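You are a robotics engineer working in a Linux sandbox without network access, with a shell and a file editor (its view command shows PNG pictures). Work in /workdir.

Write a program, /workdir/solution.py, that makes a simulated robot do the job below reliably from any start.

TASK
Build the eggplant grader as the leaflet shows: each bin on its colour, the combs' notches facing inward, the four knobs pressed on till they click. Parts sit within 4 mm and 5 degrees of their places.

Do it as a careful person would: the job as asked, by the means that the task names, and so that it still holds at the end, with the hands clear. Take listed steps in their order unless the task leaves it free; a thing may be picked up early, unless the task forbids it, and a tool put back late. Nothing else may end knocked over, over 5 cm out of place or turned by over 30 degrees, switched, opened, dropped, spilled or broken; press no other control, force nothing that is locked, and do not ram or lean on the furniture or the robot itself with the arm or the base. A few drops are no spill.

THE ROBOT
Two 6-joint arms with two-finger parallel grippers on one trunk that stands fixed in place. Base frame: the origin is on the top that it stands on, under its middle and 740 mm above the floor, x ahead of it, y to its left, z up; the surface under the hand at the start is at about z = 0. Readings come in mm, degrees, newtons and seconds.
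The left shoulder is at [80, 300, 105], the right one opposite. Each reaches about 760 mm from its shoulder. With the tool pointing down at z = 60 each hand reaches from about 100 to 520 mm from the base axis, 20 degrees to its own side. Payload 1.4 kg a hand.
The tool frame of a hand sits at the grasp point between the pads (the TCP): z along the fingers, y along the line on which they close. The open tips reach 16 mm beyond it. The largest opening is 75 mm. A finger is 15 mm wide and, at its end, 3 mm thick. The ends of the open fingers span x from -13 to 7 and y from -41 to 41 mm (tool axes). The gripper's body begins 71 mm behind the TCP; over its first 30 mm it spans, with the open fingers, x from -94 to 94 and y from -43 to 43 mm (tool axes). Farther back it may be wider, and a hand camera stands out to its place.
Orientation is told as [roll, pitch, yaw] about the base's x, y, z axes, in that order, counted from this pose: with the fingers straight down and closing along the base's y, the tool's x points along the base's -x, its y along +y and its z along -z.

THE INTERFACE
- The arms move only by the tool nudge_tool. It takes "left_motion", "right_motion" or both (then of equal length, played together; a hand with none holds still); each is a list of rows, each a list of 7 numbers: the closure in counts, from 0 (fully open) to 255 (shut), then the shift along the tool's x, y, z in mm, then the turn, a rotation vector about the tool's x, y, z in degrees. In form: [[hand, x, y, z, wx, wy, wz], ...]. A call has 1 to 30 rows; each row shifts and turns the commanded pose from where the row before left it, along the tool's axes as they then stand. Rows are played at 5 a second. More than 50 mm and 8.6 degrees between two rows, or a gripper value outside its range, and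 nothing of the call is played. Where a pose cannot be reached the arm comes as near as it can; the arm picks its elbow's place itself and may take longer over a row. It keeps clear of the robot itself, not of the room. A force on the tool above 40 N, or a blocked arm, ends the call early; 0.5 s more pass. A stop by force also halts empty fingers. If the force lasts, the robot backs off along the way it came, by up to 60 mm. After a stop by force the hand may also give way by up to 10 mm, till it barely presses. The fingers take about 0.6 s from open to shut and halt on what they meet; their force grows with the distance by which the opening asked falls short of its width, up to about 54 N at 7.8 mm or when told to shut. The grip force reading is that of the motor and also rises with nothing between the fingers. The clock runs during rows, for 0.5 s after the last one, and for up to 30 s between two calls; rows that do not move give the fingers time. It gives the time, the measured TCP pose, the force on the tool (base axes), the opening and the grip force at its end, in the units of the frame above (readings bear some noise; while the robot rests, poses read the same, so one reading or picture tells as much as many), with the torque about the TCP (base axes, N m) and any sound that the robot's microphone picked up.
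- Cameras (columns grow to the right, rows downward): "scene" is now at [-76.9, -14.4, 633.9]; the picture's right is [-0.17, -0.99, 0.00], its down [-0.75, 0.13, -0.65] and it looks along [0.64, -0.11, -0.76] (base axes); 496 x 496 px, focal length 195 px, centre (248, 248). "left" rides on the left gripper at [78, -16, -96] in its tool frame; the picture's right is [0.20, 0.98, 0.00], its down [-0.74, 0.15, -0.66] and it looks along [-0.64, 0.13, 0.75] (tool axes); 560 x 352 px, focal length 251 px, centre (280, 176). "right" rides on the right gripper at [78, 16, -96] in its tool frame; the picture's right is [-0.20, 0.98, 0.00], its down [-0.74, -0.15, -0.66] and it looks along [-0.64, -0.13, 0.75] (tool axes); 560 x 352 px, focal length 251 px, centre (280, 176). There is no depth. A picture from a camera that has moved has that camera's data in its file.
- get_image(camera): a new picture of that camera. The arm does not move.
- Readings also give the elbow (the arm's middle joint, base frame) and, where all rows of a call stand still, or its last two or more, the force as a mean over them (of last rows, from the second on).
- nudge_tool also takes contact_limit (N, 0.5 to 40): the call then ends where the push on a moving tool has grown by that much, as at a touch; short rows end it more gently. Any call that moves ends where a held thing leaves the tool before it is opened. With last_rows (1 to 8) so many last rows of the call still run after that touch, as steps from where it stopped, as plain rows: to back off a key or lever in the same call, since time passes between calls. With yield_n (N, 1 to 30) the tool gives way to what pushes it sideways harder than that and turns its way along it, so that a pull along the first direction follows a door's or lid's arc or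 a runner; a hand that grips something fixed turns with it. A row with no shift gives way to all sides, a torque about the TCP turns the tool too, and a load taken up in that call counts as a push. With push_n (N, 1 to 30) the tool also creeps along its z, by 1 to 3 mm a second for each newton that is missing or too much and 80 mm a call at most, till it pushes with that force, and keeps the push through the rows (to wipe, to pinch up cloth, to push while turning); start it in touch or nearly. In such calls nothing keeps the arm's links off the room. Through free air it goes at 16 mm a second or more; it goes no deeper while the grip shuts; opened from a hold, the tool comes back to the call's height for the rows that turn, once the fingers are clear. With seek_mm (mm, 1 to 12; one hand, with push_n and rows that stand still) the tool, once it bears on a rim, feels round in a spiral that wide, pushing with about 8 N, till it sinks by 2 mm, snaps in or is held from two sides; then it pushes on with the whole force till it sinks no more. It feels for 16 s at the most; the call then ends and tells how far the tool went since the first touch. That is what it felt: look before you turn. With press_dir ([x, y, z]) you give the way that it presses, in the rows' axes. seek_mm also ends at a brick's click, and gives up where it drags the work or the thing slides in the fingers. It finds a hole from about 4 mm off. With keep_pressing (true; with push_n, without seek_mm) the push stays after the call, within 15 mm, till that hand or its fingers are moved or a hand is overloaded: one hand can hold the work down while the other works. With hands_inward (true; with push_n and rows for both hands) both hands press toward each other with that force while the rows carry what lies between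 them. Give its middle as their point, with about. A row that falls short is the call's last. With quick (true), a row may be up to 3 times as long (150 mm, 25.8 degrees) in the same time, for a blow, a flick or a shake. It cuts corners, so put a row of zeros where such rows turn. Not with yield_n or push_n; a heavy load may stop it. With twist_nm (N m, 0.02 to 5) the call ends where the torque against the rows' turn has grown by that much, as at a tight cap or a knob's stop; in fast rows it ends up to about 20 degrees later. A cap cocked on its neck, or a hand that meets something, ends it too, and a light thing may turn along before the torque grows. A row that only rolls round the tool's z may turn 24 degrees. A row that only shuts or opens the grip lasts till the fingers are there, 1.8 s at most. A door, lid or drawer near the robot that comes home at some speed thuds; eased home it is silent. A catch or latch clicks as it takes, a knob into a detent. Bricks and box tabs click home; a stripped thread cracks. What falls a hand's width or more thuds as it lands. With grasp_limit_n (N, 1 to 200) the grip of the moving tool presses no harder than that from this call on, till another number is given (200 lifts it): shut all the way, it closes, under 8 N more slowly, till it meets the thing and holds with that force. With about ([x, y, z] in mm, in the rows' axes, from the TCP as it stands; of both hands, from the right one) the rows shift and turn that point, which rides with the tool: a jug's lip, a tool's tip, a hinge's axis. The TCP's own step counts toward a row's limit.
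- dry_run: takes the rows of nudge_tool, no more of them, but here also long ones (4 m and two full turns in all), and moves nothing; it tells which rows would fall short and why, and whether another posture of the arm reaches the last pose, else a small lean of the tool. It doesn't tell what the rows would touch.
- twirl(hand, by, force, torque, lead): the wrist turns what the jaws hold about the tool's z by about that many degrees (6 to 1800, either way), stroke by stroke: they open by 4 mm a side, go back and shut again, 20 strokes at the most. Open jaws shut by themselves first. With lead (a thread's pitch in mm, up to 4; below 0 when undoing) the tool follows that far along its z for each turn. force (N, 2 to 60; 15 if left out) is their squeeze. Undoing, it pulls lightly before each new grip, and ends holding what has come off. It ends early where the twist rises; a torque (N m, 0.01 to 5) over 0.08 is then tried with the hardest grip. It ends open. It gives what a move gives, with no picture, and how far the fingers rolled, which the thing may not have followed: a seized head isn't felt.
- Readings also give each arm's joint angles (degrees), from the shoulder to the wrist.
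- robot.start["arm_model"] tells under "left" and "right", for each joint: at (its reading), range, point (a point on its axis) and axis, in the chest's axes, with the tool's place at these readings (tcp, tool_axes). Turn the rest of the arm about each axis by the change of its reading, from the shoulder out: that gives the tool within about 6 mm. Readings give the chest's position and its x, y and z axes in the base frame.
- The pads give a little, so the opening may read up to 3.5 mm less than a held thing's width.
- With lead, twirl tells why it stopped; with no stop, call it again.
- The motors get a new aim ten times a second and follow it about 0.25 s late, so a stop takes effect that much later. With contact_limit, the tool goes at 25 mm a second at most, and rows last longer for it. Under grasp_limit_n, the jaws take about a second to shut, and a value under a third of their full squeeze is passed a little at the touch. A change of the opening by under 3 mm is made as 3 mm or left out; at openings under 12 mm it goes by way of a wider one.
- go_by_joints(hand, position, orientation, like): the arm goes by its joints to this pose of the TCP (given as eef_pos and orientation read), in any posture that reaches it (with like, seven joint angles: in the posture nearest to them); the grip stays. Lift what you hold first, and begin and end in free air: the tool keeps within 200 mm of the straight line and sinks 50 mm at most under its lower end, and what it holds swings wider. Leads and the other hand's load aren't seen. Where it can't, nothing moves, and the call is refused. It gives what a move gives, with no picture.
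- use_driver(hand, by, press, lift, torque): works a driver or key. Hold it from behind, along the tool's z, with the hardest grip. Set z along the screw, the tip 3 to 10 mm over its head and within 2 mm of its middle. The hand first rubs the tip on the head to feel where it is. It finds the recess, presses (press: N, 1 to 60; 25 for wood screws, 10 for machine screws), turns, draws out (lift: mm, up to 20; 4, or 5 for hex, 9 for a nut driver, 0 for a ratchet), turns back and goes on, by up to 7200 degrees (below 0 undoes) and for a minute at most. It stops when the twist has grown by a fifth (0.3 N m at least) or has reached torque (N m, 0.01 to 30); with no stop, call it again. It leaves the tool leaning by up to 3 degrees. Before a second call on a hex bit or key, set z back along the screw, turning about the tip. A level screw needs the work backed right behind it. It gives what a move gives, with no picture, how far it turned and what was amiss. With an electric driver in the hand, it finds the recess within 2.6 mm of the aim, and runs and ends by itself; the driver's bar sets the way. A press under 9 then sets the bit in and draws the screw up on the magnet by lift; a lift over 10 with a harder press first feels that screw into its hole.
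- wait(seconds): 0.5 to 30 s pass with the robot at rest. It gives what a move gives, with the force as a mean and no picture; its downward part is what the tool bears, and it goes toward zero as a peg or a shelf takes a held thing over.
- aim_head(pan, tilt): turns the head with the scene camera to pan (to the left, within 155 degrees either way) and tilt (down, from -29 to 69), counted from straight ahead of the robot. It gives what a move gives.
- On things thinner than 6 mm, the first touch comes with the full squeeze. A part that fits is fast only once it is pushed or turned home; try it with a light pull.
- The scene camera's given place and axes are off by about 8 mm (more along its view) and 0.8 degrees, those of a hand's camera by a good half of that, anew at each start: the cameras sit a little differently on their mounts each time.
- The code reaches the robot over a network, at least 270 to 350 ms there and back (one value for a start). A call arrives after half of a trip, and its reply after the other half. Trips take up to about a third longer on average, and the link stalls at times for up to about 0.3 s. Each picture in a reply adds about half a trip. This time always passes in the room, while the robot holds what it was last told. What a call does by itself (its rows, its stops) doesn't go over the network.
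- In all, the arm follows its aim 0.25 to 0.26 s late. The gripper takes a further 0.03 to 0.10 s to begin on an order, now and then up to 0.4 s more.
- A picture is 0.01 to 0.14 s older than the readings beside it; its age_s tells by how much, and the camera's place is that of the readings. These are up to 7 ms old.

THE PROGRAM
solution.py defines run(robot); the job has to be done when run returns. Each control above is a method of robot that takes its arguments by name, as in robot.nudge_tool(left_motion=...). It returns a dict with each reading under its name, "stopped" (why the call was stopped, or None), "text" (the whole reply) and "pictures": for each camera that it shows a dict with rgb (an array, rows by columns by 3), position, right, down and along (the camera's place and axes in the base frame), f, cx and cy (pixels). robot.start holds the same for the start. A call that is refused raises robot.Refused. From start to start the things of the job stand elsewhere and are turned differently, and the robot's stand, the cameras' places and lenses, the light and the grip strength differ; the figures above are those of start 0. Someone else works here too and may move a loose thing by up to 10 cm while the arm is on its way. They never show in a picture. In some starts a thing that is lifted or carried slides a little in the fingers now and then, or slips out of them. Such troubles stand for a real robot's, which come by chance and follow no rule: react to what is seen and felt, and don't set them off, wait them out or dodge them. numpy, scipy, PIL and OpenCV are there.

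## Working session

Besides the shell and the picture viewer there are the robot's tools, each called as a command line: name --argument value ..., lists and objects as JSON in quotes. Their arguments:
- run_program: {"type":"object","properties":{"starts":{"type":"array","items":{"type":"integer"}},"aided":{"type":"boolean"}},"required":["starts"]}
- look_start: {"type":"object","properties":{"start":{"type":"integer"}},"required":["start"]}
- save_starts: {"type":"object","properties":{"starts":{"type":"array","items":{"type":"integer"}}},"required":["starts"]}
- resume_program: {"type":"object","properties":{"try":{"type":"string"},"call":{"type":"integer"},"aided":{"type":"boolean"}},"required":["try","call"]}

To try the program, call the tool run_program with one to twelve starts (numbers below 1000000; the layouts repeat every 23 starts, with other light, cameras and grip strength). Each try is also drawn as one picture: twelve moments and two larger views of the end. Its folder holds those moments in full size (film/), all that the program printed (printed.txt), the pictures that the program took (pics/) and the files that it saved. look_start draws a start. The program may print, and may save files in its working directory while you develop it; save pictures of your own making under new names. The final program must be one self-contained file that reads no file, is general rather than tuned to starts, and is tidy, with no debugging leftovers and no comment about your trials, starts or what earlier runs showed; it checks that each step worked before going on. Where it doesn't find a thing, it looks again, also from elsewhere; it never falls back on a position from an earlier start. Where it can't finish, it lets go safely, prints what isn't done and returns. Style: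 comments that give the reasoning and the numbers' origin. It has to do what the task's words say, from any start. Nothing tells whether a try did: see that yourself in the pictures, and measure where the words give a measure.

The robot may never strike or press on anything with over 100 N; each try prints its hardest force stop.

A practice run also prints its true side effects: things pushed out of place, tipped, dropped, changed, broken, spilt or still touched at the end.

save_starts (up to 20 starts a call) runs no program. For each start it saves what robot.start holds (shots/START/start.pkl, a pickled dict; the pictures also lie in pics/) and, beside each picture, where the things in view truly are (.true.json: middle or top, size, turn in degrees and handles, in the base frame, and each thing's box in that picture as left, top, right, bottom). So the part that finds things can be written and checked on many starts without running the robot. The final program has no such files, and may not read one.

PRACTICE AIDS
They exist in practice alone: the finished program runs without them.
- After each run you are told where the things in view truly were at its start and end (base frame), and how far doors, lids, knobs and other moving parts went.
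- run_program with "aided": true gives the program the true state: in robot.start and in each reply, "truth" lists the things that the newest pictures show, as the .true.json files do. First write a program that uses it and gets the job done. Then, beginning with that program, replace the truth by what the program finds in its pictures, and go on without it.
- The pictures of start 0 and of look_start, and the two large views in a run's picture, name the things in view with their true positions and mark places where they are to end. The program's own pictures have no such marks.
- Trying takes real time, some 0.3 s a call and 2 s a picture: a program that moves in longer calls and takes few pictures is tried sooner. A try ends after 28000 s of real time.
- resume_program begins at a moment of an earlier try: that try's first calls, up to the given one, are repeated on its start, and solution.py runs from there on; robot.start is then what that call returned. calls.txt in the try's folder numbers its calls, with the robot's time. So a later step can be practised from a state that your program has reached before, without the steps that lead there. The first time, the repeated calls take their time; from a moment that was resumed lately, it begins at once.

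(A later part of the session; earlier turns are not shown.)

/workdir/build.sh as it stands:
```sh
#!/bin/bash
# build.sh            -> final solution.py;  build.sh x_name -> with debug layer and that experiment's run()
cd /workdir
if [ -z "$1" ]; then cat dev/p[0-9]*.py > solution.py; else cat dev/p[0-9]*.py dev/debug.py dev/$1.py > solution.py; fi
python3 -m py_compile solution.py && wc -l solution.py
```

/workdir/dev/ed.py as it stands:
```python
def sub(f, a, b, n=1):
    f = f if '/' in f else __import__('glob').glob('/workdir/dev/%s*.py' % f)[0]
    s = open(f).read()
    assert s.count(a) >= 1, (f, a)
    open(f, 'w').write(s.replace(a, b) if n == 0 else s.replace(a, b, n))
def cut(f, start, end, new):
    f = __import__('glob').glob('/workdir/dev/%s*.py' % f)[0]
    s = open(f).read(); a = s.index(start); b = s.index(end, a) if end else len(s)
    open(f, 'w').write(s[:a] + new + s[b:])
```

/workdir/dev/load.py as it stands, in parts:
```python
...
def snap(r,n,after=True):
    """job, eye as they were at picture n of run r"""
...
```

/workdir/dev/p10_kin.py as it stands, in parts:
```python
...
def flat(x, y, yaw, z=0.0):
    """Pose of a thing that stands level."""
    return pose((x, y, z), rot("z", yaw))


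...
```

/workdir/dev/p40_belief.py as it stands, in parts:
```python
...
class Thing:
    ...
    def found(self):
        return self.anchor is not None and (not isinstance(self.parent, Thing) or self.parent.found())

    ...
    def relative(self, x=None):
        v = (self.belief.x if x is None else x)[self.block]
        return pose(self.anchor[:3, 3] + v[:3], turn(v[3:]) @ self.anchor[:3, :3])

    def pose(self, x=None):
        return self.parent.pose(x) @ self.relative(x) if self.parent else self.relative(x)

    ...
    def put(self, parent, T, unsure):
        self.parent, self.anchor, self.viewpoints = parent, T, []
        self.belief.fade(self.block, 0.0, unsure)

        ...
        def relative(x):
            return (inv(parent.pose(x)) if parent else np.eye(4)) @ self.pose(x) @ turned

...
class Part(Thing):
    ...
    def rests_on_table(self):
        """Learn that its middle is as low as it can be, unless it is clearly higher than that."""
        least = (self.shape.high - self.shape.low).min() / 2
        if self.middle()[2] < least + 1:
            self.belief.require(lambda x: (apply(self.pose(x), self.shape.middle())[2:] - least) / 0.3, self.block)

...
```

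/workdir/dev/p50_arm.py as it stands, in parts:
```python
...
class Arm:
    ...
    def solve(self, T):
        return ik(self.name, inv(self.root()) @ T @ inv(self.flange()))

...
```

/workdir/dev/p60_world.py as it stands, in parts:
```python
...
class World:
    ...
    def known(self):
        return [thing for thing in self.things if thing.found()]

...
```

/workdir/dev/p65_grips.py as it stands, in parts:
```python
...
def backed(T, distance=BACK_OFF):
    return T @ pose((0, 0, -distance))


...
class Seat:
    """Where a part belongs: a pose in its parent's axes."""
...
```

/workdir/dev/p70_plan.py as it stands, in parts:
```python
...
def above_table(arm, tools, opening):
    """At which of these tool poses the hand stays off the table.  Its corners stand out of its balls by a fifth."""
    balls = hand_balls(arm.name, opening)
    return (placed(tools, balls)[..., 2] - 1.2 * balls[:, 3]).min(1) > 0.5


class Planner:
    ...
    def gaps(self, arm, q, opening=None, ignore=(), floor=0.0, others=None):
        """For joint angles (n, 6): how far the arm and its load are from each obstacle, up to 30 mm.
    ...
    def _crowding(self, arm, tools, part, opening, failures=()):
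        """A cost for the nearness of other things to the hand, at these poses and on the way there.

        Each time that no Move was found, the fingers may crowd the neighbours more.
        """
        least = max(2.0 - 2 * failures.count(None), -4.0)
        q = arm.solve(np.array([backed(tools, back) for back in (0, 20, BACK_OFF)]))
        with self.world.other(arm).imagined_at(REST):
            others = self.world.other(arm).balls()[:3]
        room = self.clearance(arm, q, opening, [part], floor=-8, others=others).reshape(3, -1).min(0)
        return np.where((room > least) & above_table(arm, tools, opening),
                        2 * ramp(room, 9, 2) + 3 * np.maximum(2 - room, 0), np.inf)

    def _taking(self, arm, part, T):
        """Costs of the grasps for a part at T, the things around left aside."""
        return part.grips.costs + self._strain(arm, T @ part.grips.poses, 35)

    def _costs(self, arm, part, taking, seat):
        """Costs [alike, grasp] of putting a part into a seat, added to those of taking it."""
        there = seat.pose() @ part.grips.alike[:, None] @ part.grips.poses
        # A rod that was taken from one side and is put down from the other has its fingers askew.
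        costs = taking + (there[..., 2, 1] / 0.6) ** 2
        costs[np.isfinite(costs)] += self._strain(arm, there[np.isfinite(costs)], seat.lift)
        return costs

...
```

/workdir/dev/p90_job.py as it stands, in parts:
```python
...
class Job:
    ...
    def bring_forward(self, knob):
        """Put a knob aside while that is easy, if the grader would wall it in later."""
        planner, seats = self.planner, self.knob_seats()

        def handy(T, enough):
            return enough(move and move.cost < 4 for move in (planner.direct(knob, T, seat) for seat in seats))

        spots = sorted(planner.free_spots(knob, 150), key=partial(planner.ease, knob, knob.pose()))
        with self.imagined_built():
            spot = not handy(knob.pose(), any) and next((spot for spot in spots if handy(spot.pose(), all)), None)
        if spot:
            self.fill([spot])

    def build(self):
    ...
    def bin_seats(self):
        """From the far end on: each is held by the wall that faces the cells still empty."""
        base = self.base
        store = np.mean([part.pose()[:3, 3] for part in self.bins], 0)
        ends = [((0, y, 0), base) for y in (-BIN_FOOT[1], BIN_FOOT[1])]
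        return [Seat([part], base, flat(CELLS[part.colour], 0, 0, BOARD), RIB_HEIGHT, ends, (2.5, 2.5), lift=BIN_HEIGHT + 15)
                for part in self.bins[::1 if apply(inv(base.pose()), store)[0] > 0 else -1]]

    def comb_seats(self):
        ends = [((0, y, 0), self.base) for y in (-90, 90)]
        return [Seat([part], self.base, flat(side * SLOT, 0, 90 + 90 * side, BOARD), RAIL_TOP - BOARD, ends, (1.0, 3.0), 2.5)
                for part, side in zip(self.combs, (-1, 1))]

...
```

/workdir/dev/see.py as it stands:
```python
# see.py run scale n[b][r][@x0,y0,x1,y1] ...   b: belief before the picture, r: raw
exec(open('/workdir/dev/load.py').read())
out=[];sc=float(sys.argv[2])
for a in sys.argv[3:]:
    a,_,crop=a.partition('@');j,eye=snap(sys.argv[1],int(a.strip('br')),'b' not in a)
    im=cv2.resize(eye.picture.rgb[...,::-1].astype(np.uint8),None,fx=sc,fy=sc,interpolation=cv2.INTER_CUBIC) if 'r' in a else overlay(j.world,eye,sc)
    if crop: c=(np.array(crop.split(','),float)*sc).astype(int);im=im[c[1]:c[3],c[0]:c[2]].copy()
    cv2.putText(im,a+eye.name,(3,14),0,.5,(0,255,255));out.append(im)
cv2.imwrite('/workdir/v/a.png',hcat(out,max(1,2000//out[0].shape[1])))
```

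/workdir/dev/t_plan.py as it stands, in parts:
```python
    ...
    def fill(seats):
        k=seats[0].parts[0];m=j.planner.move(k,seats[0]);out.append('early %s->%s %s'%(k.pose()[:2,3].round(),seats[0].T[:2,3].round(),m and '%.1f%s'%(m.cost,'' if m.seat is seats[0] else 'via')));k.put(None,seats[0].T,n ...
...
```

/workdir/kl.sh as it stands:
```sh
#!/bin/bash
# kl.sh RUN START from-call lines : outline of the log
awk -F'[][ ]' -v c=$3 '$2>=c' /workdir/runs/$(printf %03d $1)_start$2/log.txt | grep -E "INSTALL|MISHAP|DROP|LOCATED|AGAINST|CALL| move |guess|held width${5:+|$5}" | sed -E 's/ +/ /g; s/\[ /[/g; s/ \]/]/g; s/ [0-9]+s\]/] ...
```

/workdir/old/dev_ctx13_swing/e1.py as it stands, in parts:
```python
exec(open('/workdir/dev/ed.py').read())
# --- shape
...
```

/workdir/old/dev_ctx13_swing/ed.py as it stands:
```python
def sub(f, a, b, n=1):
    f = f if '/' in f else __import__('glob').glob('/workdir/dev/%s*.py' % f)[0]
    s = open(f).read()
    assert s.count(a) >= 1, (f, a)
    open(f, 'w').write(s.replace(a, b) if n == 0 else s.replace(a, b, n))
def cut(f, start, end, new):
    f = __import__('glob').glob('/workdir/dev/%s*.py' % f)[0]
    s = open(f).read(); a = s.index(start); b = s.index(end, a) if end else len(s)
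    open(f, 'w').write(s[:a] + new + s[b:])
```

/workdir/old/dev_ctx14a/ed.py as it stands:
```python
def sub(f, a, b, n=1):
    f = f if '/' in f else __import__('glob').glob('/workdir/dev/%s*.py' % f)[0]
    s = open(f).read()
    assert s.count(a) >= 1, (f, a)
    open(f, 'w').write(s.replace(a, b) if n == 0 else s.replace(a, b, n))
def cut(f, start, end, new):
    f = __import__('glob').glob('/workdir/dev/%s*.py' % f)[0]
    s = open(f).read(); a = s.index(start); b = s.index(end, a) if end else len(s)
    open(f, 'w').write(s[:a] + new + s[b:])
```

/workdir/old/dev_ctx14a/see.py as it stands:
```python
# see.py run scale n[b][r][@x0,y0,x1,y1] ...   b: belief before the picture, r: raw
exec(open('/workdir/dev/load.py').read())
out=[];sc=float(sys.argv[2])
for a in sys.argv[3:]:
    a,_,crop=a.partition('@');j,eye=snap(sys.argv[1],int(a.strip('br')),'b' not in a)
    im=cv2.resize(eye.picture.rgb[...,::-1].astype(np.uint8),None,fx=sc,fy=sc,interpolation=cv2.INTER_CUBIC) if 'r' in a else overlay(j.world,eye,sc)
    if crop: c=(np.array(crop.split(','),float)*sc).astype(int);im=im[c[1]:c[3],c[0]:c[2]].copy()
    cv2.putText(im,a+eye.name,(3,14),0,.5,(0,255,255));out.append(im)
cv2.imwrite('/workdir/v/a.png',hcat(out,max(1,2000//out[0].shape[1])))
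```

```bash
cd /workdir && export OMP_NUM_THREADS=1; cat > /tmp/t2.py <<'EOF'
exec(open('/workdir/dev/load.py').read())
for n in (24,28,32):
  j,eye=snap('36_107',n);w=j.world;pl=j.planner
  part=[k for k in j.knobs if k.pose()[0,3]>600][0];part.rests_on_table();T=part.pose();print(T[:3,3],T[2,:3])
  seat=Seat([part],None,flat(225,-63,0),0.0,[((0,0,0),None)],(12.,12.))
  arm=w.arms[1]
  c=pl._taking(arm,part,T);ok=np.isfinite(c)&above_table(arm,T@part.grips.poses,36)
  tools=T@part.grips.poses[ok]
  if not ok.any(): print('none',np.isfinite(c).sum());continue
  q=arm.solve(np.array([backed(tools,b) for b in (0,20,45)]))
  g=pl.gaps(arm,q,part.grips.wide,[part],floor=-8).reshape(3,len(tools),-1).min(0)
  print(np.isfinite(c).sum(),ok.sum(),g.min(1).round(0),g.argmin(1),np.degrees(np.arccos(-tools[:,2,2])).round(0))
  print(np.isfinite(pl._costs(arm,part,np.where(ok,c,np.inf),seat)).sum())
EOF
python3 /tmp/t2.py | cut -c1-250; ./kl.sh 36 107 102 6; python3 dev/see.py 36_107 1.3 27 30
```

```text
[ 632.67 -396.58   -0.06] [0. 0. 1.]
63 12 [-31. -31. -24. -24. -13. -13.  -1.  -1.  -5.  -4. -21. -20.] [2 2 2 2 2 2 2 2 7 7 7 7] [38. 38. 38. 38. 38. 38. 38. 38. 38. 38. 38. 38.]
144
[ 633.69 -394.9    -0.14] [0.03 0.   1.  ]
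99 18 [-73. -72. -38. -29. -20. -15. -20. -15.  -8.  -6.  -8.  -6.  -2.  -4.  -2.  -4. -19. -24.] [2 2 2 2 2 2 2 2 2 2 2 2 2 2 2 2 7 7] [31. 31. 39. 39. 39. 32. 39. 32. 39. 32. 39. 32. 39. 32. 39. 32. 39. 39.]
224
[ 634.4  -396.14   -0.2 ] [0.07 0.01 1.  ]
81 13 [-35. -35. -27. -21. -27. -21. -17. -14.  -6.  -6.  -6. -10. -25.] [2 2 2 2 2 2 2 2 2 2 2 2 7] [41. 41. 41. 34. 41. 34. 41. 34. 41. 33. 40. 33. 39.]
166
[102 p38] guess 0.41 [2 42 63 62] [631.1 -395.1 9.2] yaw -28 up [-0.1 -0. 10.]
[104 p39] guess 0.45 [1 46 61 63 61] [631.1 -395.2 9.9] yaw -28 up [-0.1 -0. 10.]
[104 p39] LOCATED knob TRUE [306.6 213.1 9.] z[0.0, 19.0] tilt 0
[104 p39] INSTALL knob [631.6 -395.6 0.7] -> [225. -63.2 -0.]
[104 p39] move right cost 6.7 direct lean 30 grasp [0. 0. 12.] lean 30
[116 p41] held width 18.0 [-1.8 -0.4 0.2 0.1 -0.2 0.1]
```

View /workdir/v/a.png

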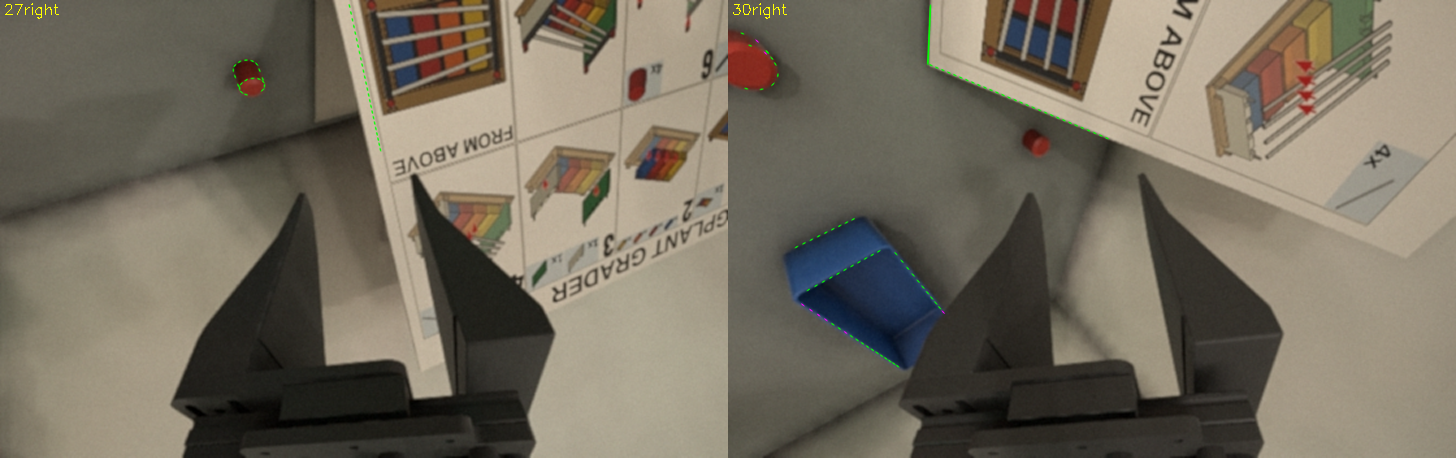

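```bash
cd /workdir && export OMP_NUM_THREADS=1; cat > /tmp/t2.py <<'EOF'
exec(open('/workdir/dev/load.py').read())
for r,n in (('36_107',24),('36_107',28),('36_107',32),('31_84',24)):
 for stage in range(3):
  j,eye=snap(r,n);w=j.world;pl=j.planner
  part=[k for k in j.knobs if k.found() and k.pose()[0,3]>600][0];part.rests_on_table();T=part.pose()
  seats=[[],j.bin_seats(),j.bin_seats()+j.comb_seats()][stage]
  for s in seats: s.parts[0].put(s.parent,s.relative(),np.zeros(6))
  arm=w.arms[1]
  c=pl._taking(arm,part,T);ok=np.isfinite(c)&above_table(arm,T@part.grips.poses,36)
  tools=T@part.grips.poses[ok]
  if not ok.any(): print('none',np.isfinite(c).sum());continue
  q=arm.solve(np.array([backed(tools,b) for b in (0,20,45)]))
  g=pl.gaps(arm,q,part.grips.wide,[part],floor=-8).reshape(3,len(tools),-1).min(0)
  k=np.argsort(-g.min(1))[:5]
  print(r,n,stage,T[:3,3],ok.sum(),g.min(1)[k].round(0),[(['floor','wall']+[t.name for t in w.known() if t is not part]+['body','other'])[i] for i in g.argmin(1)[k]])
EOF
python3 /tmp/t2.py | cut -c1-200; cat dev/t_plan.py | head -50
```

```text
36_107 24 0 [ 632.67 -396.58   -0.06] 12 [ -1.  -1.  -4.  -5. -13.] ['leaflet', 'leaflet', 'blue bin', 'blue bin', 'leaflet']
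36_107 24 1 [ 632.67 -396.58   -0.06] 12 [-1. -1. -2. -2. -3.] ['leaflet', 'leaflet', 'leaflet', 'leaflet', 'leaflet']
36_107 24 2 [ 632.67 -396.58   -0.06] 12 [-1. -1. -2. -2. -3.] ['leaflet', 'leaflet', 'leaflet', 'leaflet', 'leaflet']
36_107 28 0 [ 633.69 -394.9    -0.14] 18 [-2. -2. -4. -4. -6.] ['leaflet', 'leaflet', 'leaflet', 'leaflet', 'leaflet']
36_107 28 1 [ 633.69 -394.9    -0.14] 18 [-2. -2. -2. -3. -4.] ['leaflet', 'leaflet', 'leaflet', 'leaflet', 'leaflet']
36_107 28 2 [ 633.69 -394.9    -0.14] 18 [-2. -2. -2. -3. -4.] ['leaflet', 'leaflet', 'leaflet', 'leaflet', 'leaflet']
36_107 32 0 [ 634.4  -396.14   -0.2 ] 13 [ -6.  -6.  -6. -10. -14.] ['leaflet', 'leaflet', 'leaflet', 'leaflet', 'leaflet']
36_107 32 1 [ 634.4  -396.14   -0.2 ] 13 [ -6.  -6.  -6.  -6. -10.] ['leaflet', 'leaflet', 'leaflet', 'leaflet', 'leaflet']
36_107 32 2 [ 634.4  -396.14   -0.2 ] 13 [ -6.  -6.  -6.  -6. -10.] ['leaflet', 'leaflet', 'leaflet', 'leaflet', 'leaflet']
# t_plan.py layouts...: plan the whole job on true layouts, teleporting
exec(open('/workdir/dev/load.py').read())
exec(compile(open('/workdir/dev/sim.py').read(),'sim.py','exec'))
def tele(arm,corners): arm.read=np.array(corners[-1]);return True
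Arm.run_through=tele
def plan(n,seed=0):
    j=true_layout(n);w=j.world;w.random=j.planner.random=np.random.default_rng(seed);out=[];t0=time.time()
    for t in w.things: t.confirmed=True
    for a in w.arms: a.read=REST.copy()
    def fill(seats):
        k=seats[0].parts[0];m=j.planner.move(k,seats[0]);out.append('early %s->%s %s'%(k.pose()[:2,3].round(),seats[0].T[:2,3].round(),m and '%.1f%s'%(m.cost,'' if m.seat is seats[0] else 'via')));k.put(None,seats[0].T,np.zeros(6))
    j.fill=fill
    for k in j.knobs: j.bring_forward(k)
    for make in (j.bin_seats,j.comb_seats,j.rod_seats,j.keeper_seats,j.knob_seats):
        seats=make()
        for _ in range(14):
            if all(s.part for s in seats): break
            part,seat=j.next_step(seats);m=j.planner.move(part,seat)
            if not m: out.append('NOWAY %s%s'%(short(part),part.pose()[:2,3].round()));part.failures.append(None);continue
            arm=m.arm;T0=part.pose()
            try:
                j.scout.rest(w.other(arm));arm.width=part.grips.wide
                j.scout.travel(arm,arm.solve(backed(T0@m.grasp)))
                arm.read=arm.solve(T0@m.grasp);part.attach(arm,inv(m.alike));arm.held=part;arm.width=part.grips.width
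                arm.read=arm.solve(j.planner.way_out(arm,arm.pose(),30))
                above=j.fitter._tool_for(part,m.seat,m.seat.stages()[0].hover[:1]*[0,0,1])
                j.scout.travel(arm,arm.solve(j.planner.way_out(arm,above,16)))
            except Mishap as e:
                out.append('NOROUTE%s %s%s'%('(held)' if arm.held else '',short(part),T0[:2,3].round()));part.failures.append(m);arm.held=None;part.put(None,T0,np.zeros(6));arm.read=REST.copy();continue
            arm.held=None;part.put(m.seat.parent,m.seat.relative(),np.zeros(6));arm.width=part.grips.loose
            arm.read=arm.solve(j.planner.way_out(arm,backed(part.pose()@m.alike@m.grasp,30),0))
            if m.seat is seat: seat.part=part
            if m.seat is not seat or m.cost>5: out.append('%s %s%.1f'%(short(part),'via' if m.seat is not seat else '',m.cost))
        else: out.append('FAILED');break
    print(n,'%.0fs'%(time.time()-t0),'; '.join(out),flush=True)
if __name__=='__main__':
    for n in sys.argv[1:]: plan(int(n))Traceback (most recent call last):
  File "/tmp/t2.py", line 5, in <module>
    part=[k for k in j.knobs if k.found() and k.pose()[0,3]>600][0];part.rests_on_table();T=part.pose()
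         ~~~~~~~~~~~~~~~~~~~~~~~~~~~~~~~~~~~~~~~~~~~~~~~~~~~~~~~^^^
IndexError: list index out of range
```

```bash
cd /workdir && export OMP_NUM_THREADS=1; cat > /tmp/e3.py <<'EOF'
exec(open('/workdir/dev/ed.py').read())
sub('p70','''        Each time that no Move was found, the fingers may crowd the neighbours more.
        """
        least = max(2.0 - 2 * failures.count(None), -4.0)
''','''        Each time that no Move was found, they may be nearer: the hand's balls stand out of it by up to 8 mm.
        """
        least = max(2.0 - 2 * failures.count(None), -8.0)
''')
sub('p90','''        if spot:
            self.fill([spot])
''','''        with suppress(Mishap):             # there is another chance when its turn comes
            self.fill([spot] if spot else [])
''')
EOF
python3 /tmp/e3.py; (python3 dev/t_plan.py 0 1 2 3 4 5 6 7 8 9 10 11 > /tmp/p1.txt 2>&1 & python3 dev/t_plan.py 12 13 14 15 16 17 18 19 20 21 22 > /tmp/p2.txt 2>&1; wait); cat /tmp/p1.txt /tmp/p2.txt | cut -c1-200
```

```text
Traceback (most recent call last):
  File "/workdir/dev/t_plan.py", line 37, in <module>
    for n in sys.argv[1:]: plan(int(n))
                           ~~~~^^^^^^^^
  File "/workdir/dev/t_plan.py", line 13, in plan
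    for k in j.knobs: j.bring_forward(k)
                      ~~~~~~~~~~~~~~~^^^
  File "/workdir/dev/p90_job.py", line 80, in bring_forward
    self.fill([spot] if spot else [])
    ~~~~~~~~~^^^^^^^^^^^^^^^^^^^^^^^^
  File "/workdir/dev/t_plan.py", line 11, in fill
    k=seats[0].parts[0];m=j.planner.move(k,seats[0]);out.append('early %s->%s %s'%(k.pose()[:2,3].round(),seats[0].T[:2,3].round(),m and '%.1f%s'%(m.cost,'' if m.seat is seats[0] else 'via')));k.put(N
      ~~~~~^^^
IndexError: list index out of range
Traceback (most recent call last):
  File "/workdir/dev/t_plan.py", line 37, in <module>
    for n in sys.argv[1:]: plan(int(n))
                           ~~~~^^^^^^^^
  File "/workdir/dev/t_plan.py", line 13, in plan
    for k in j.knobs: j.bring_forward(k)
                      ~~~~~~~~~~~~~~~^^^
  File "/workdir/dev/p90_job.py", line 80, in bring_forward
    self.fill([spot] if spot else [])
    ~~~~~~~~~^^^^^^^^^^^^^^^^^^^^^^^^
  File "/workdir/dev/t_plan.py", line 11, in fill
    k=seats[0].parts[0];m=j.planner.move(k,seats[0]);out.append('early %s->%s %s'%(k.pose()[:2,3].round(),seats[0].T[:2,3].round(),m and '%.1f%s'%(m.cost,'' if m.seat is seats[0] else 'via')));k.put(N
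      ~~~~~^^^
IndexError: list index out of range
```

```bash
cd /workdir && export OMP_NUM_THREADS=1; cat > /tmp/e3.py <<'EOF'
exec(open('/workdir/dev/ed.py').read())
sub('p90','''        with suppress(Mishap):             # there is another chance when its turn comes
            self.fill([spot] if spot else [])
''','''        if spot:
            with suppress(Mishap):         # there is another chance when its turn comes
                self.fill([spot])
''')
EOF
python3 /tmp/e3.py; (python3 dev/t_plan.py 0 1 2 3 4 5 6 7 8 9 10 11 > /tmp/p1.txt 2>&1 & python3 dev/t_plan.py 12 13 14 15 16 17 18 19 20 21 22 > /tmp/p2.txt 2>&1; wait); cat /tmp/p1.txt /tmp/p2.txt | cut -c1-200; ./build.sh x_all
```

```text
0 21s keeperb via6.7; knob 5.2
1 20s keeperb via5.9
2 25s keeperb via5.9
3 25s early [ 507. -175.]->[ 368. -456.] 0.6; keeperb via6.2
4 20s keeperb via6.0
5 22s keeperb via5.9
6 24s keeperb via5.9
7 28s whiteco via4.9; keeperb via5.9
8 20s keeperb via5.9
9 27s greenco via6.6; keeperb via7.1
10 24s early [510. -23.]->[110. -65.] 2.5; keeperb via5.9
11 14s 
12 22s rod 6.8; keeperb via5.9
13 19s keeperb via6.1
14 21s keeperb via5.9
15 27s keeperb via6.1
16 24s keeperb via5.9
17 21s keeperb via6.0
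18 25s early [ 504. -231.]->[163.  97.] 0.8
19 26s keeperb via5.9
20 23s keeperb via5.9
21 26s early [517. -76.]->[142.  -6.] 2.0; keeperb via6.3
22 25s whiteco via6.2; keeperb via5.8
3227 solution.py
```

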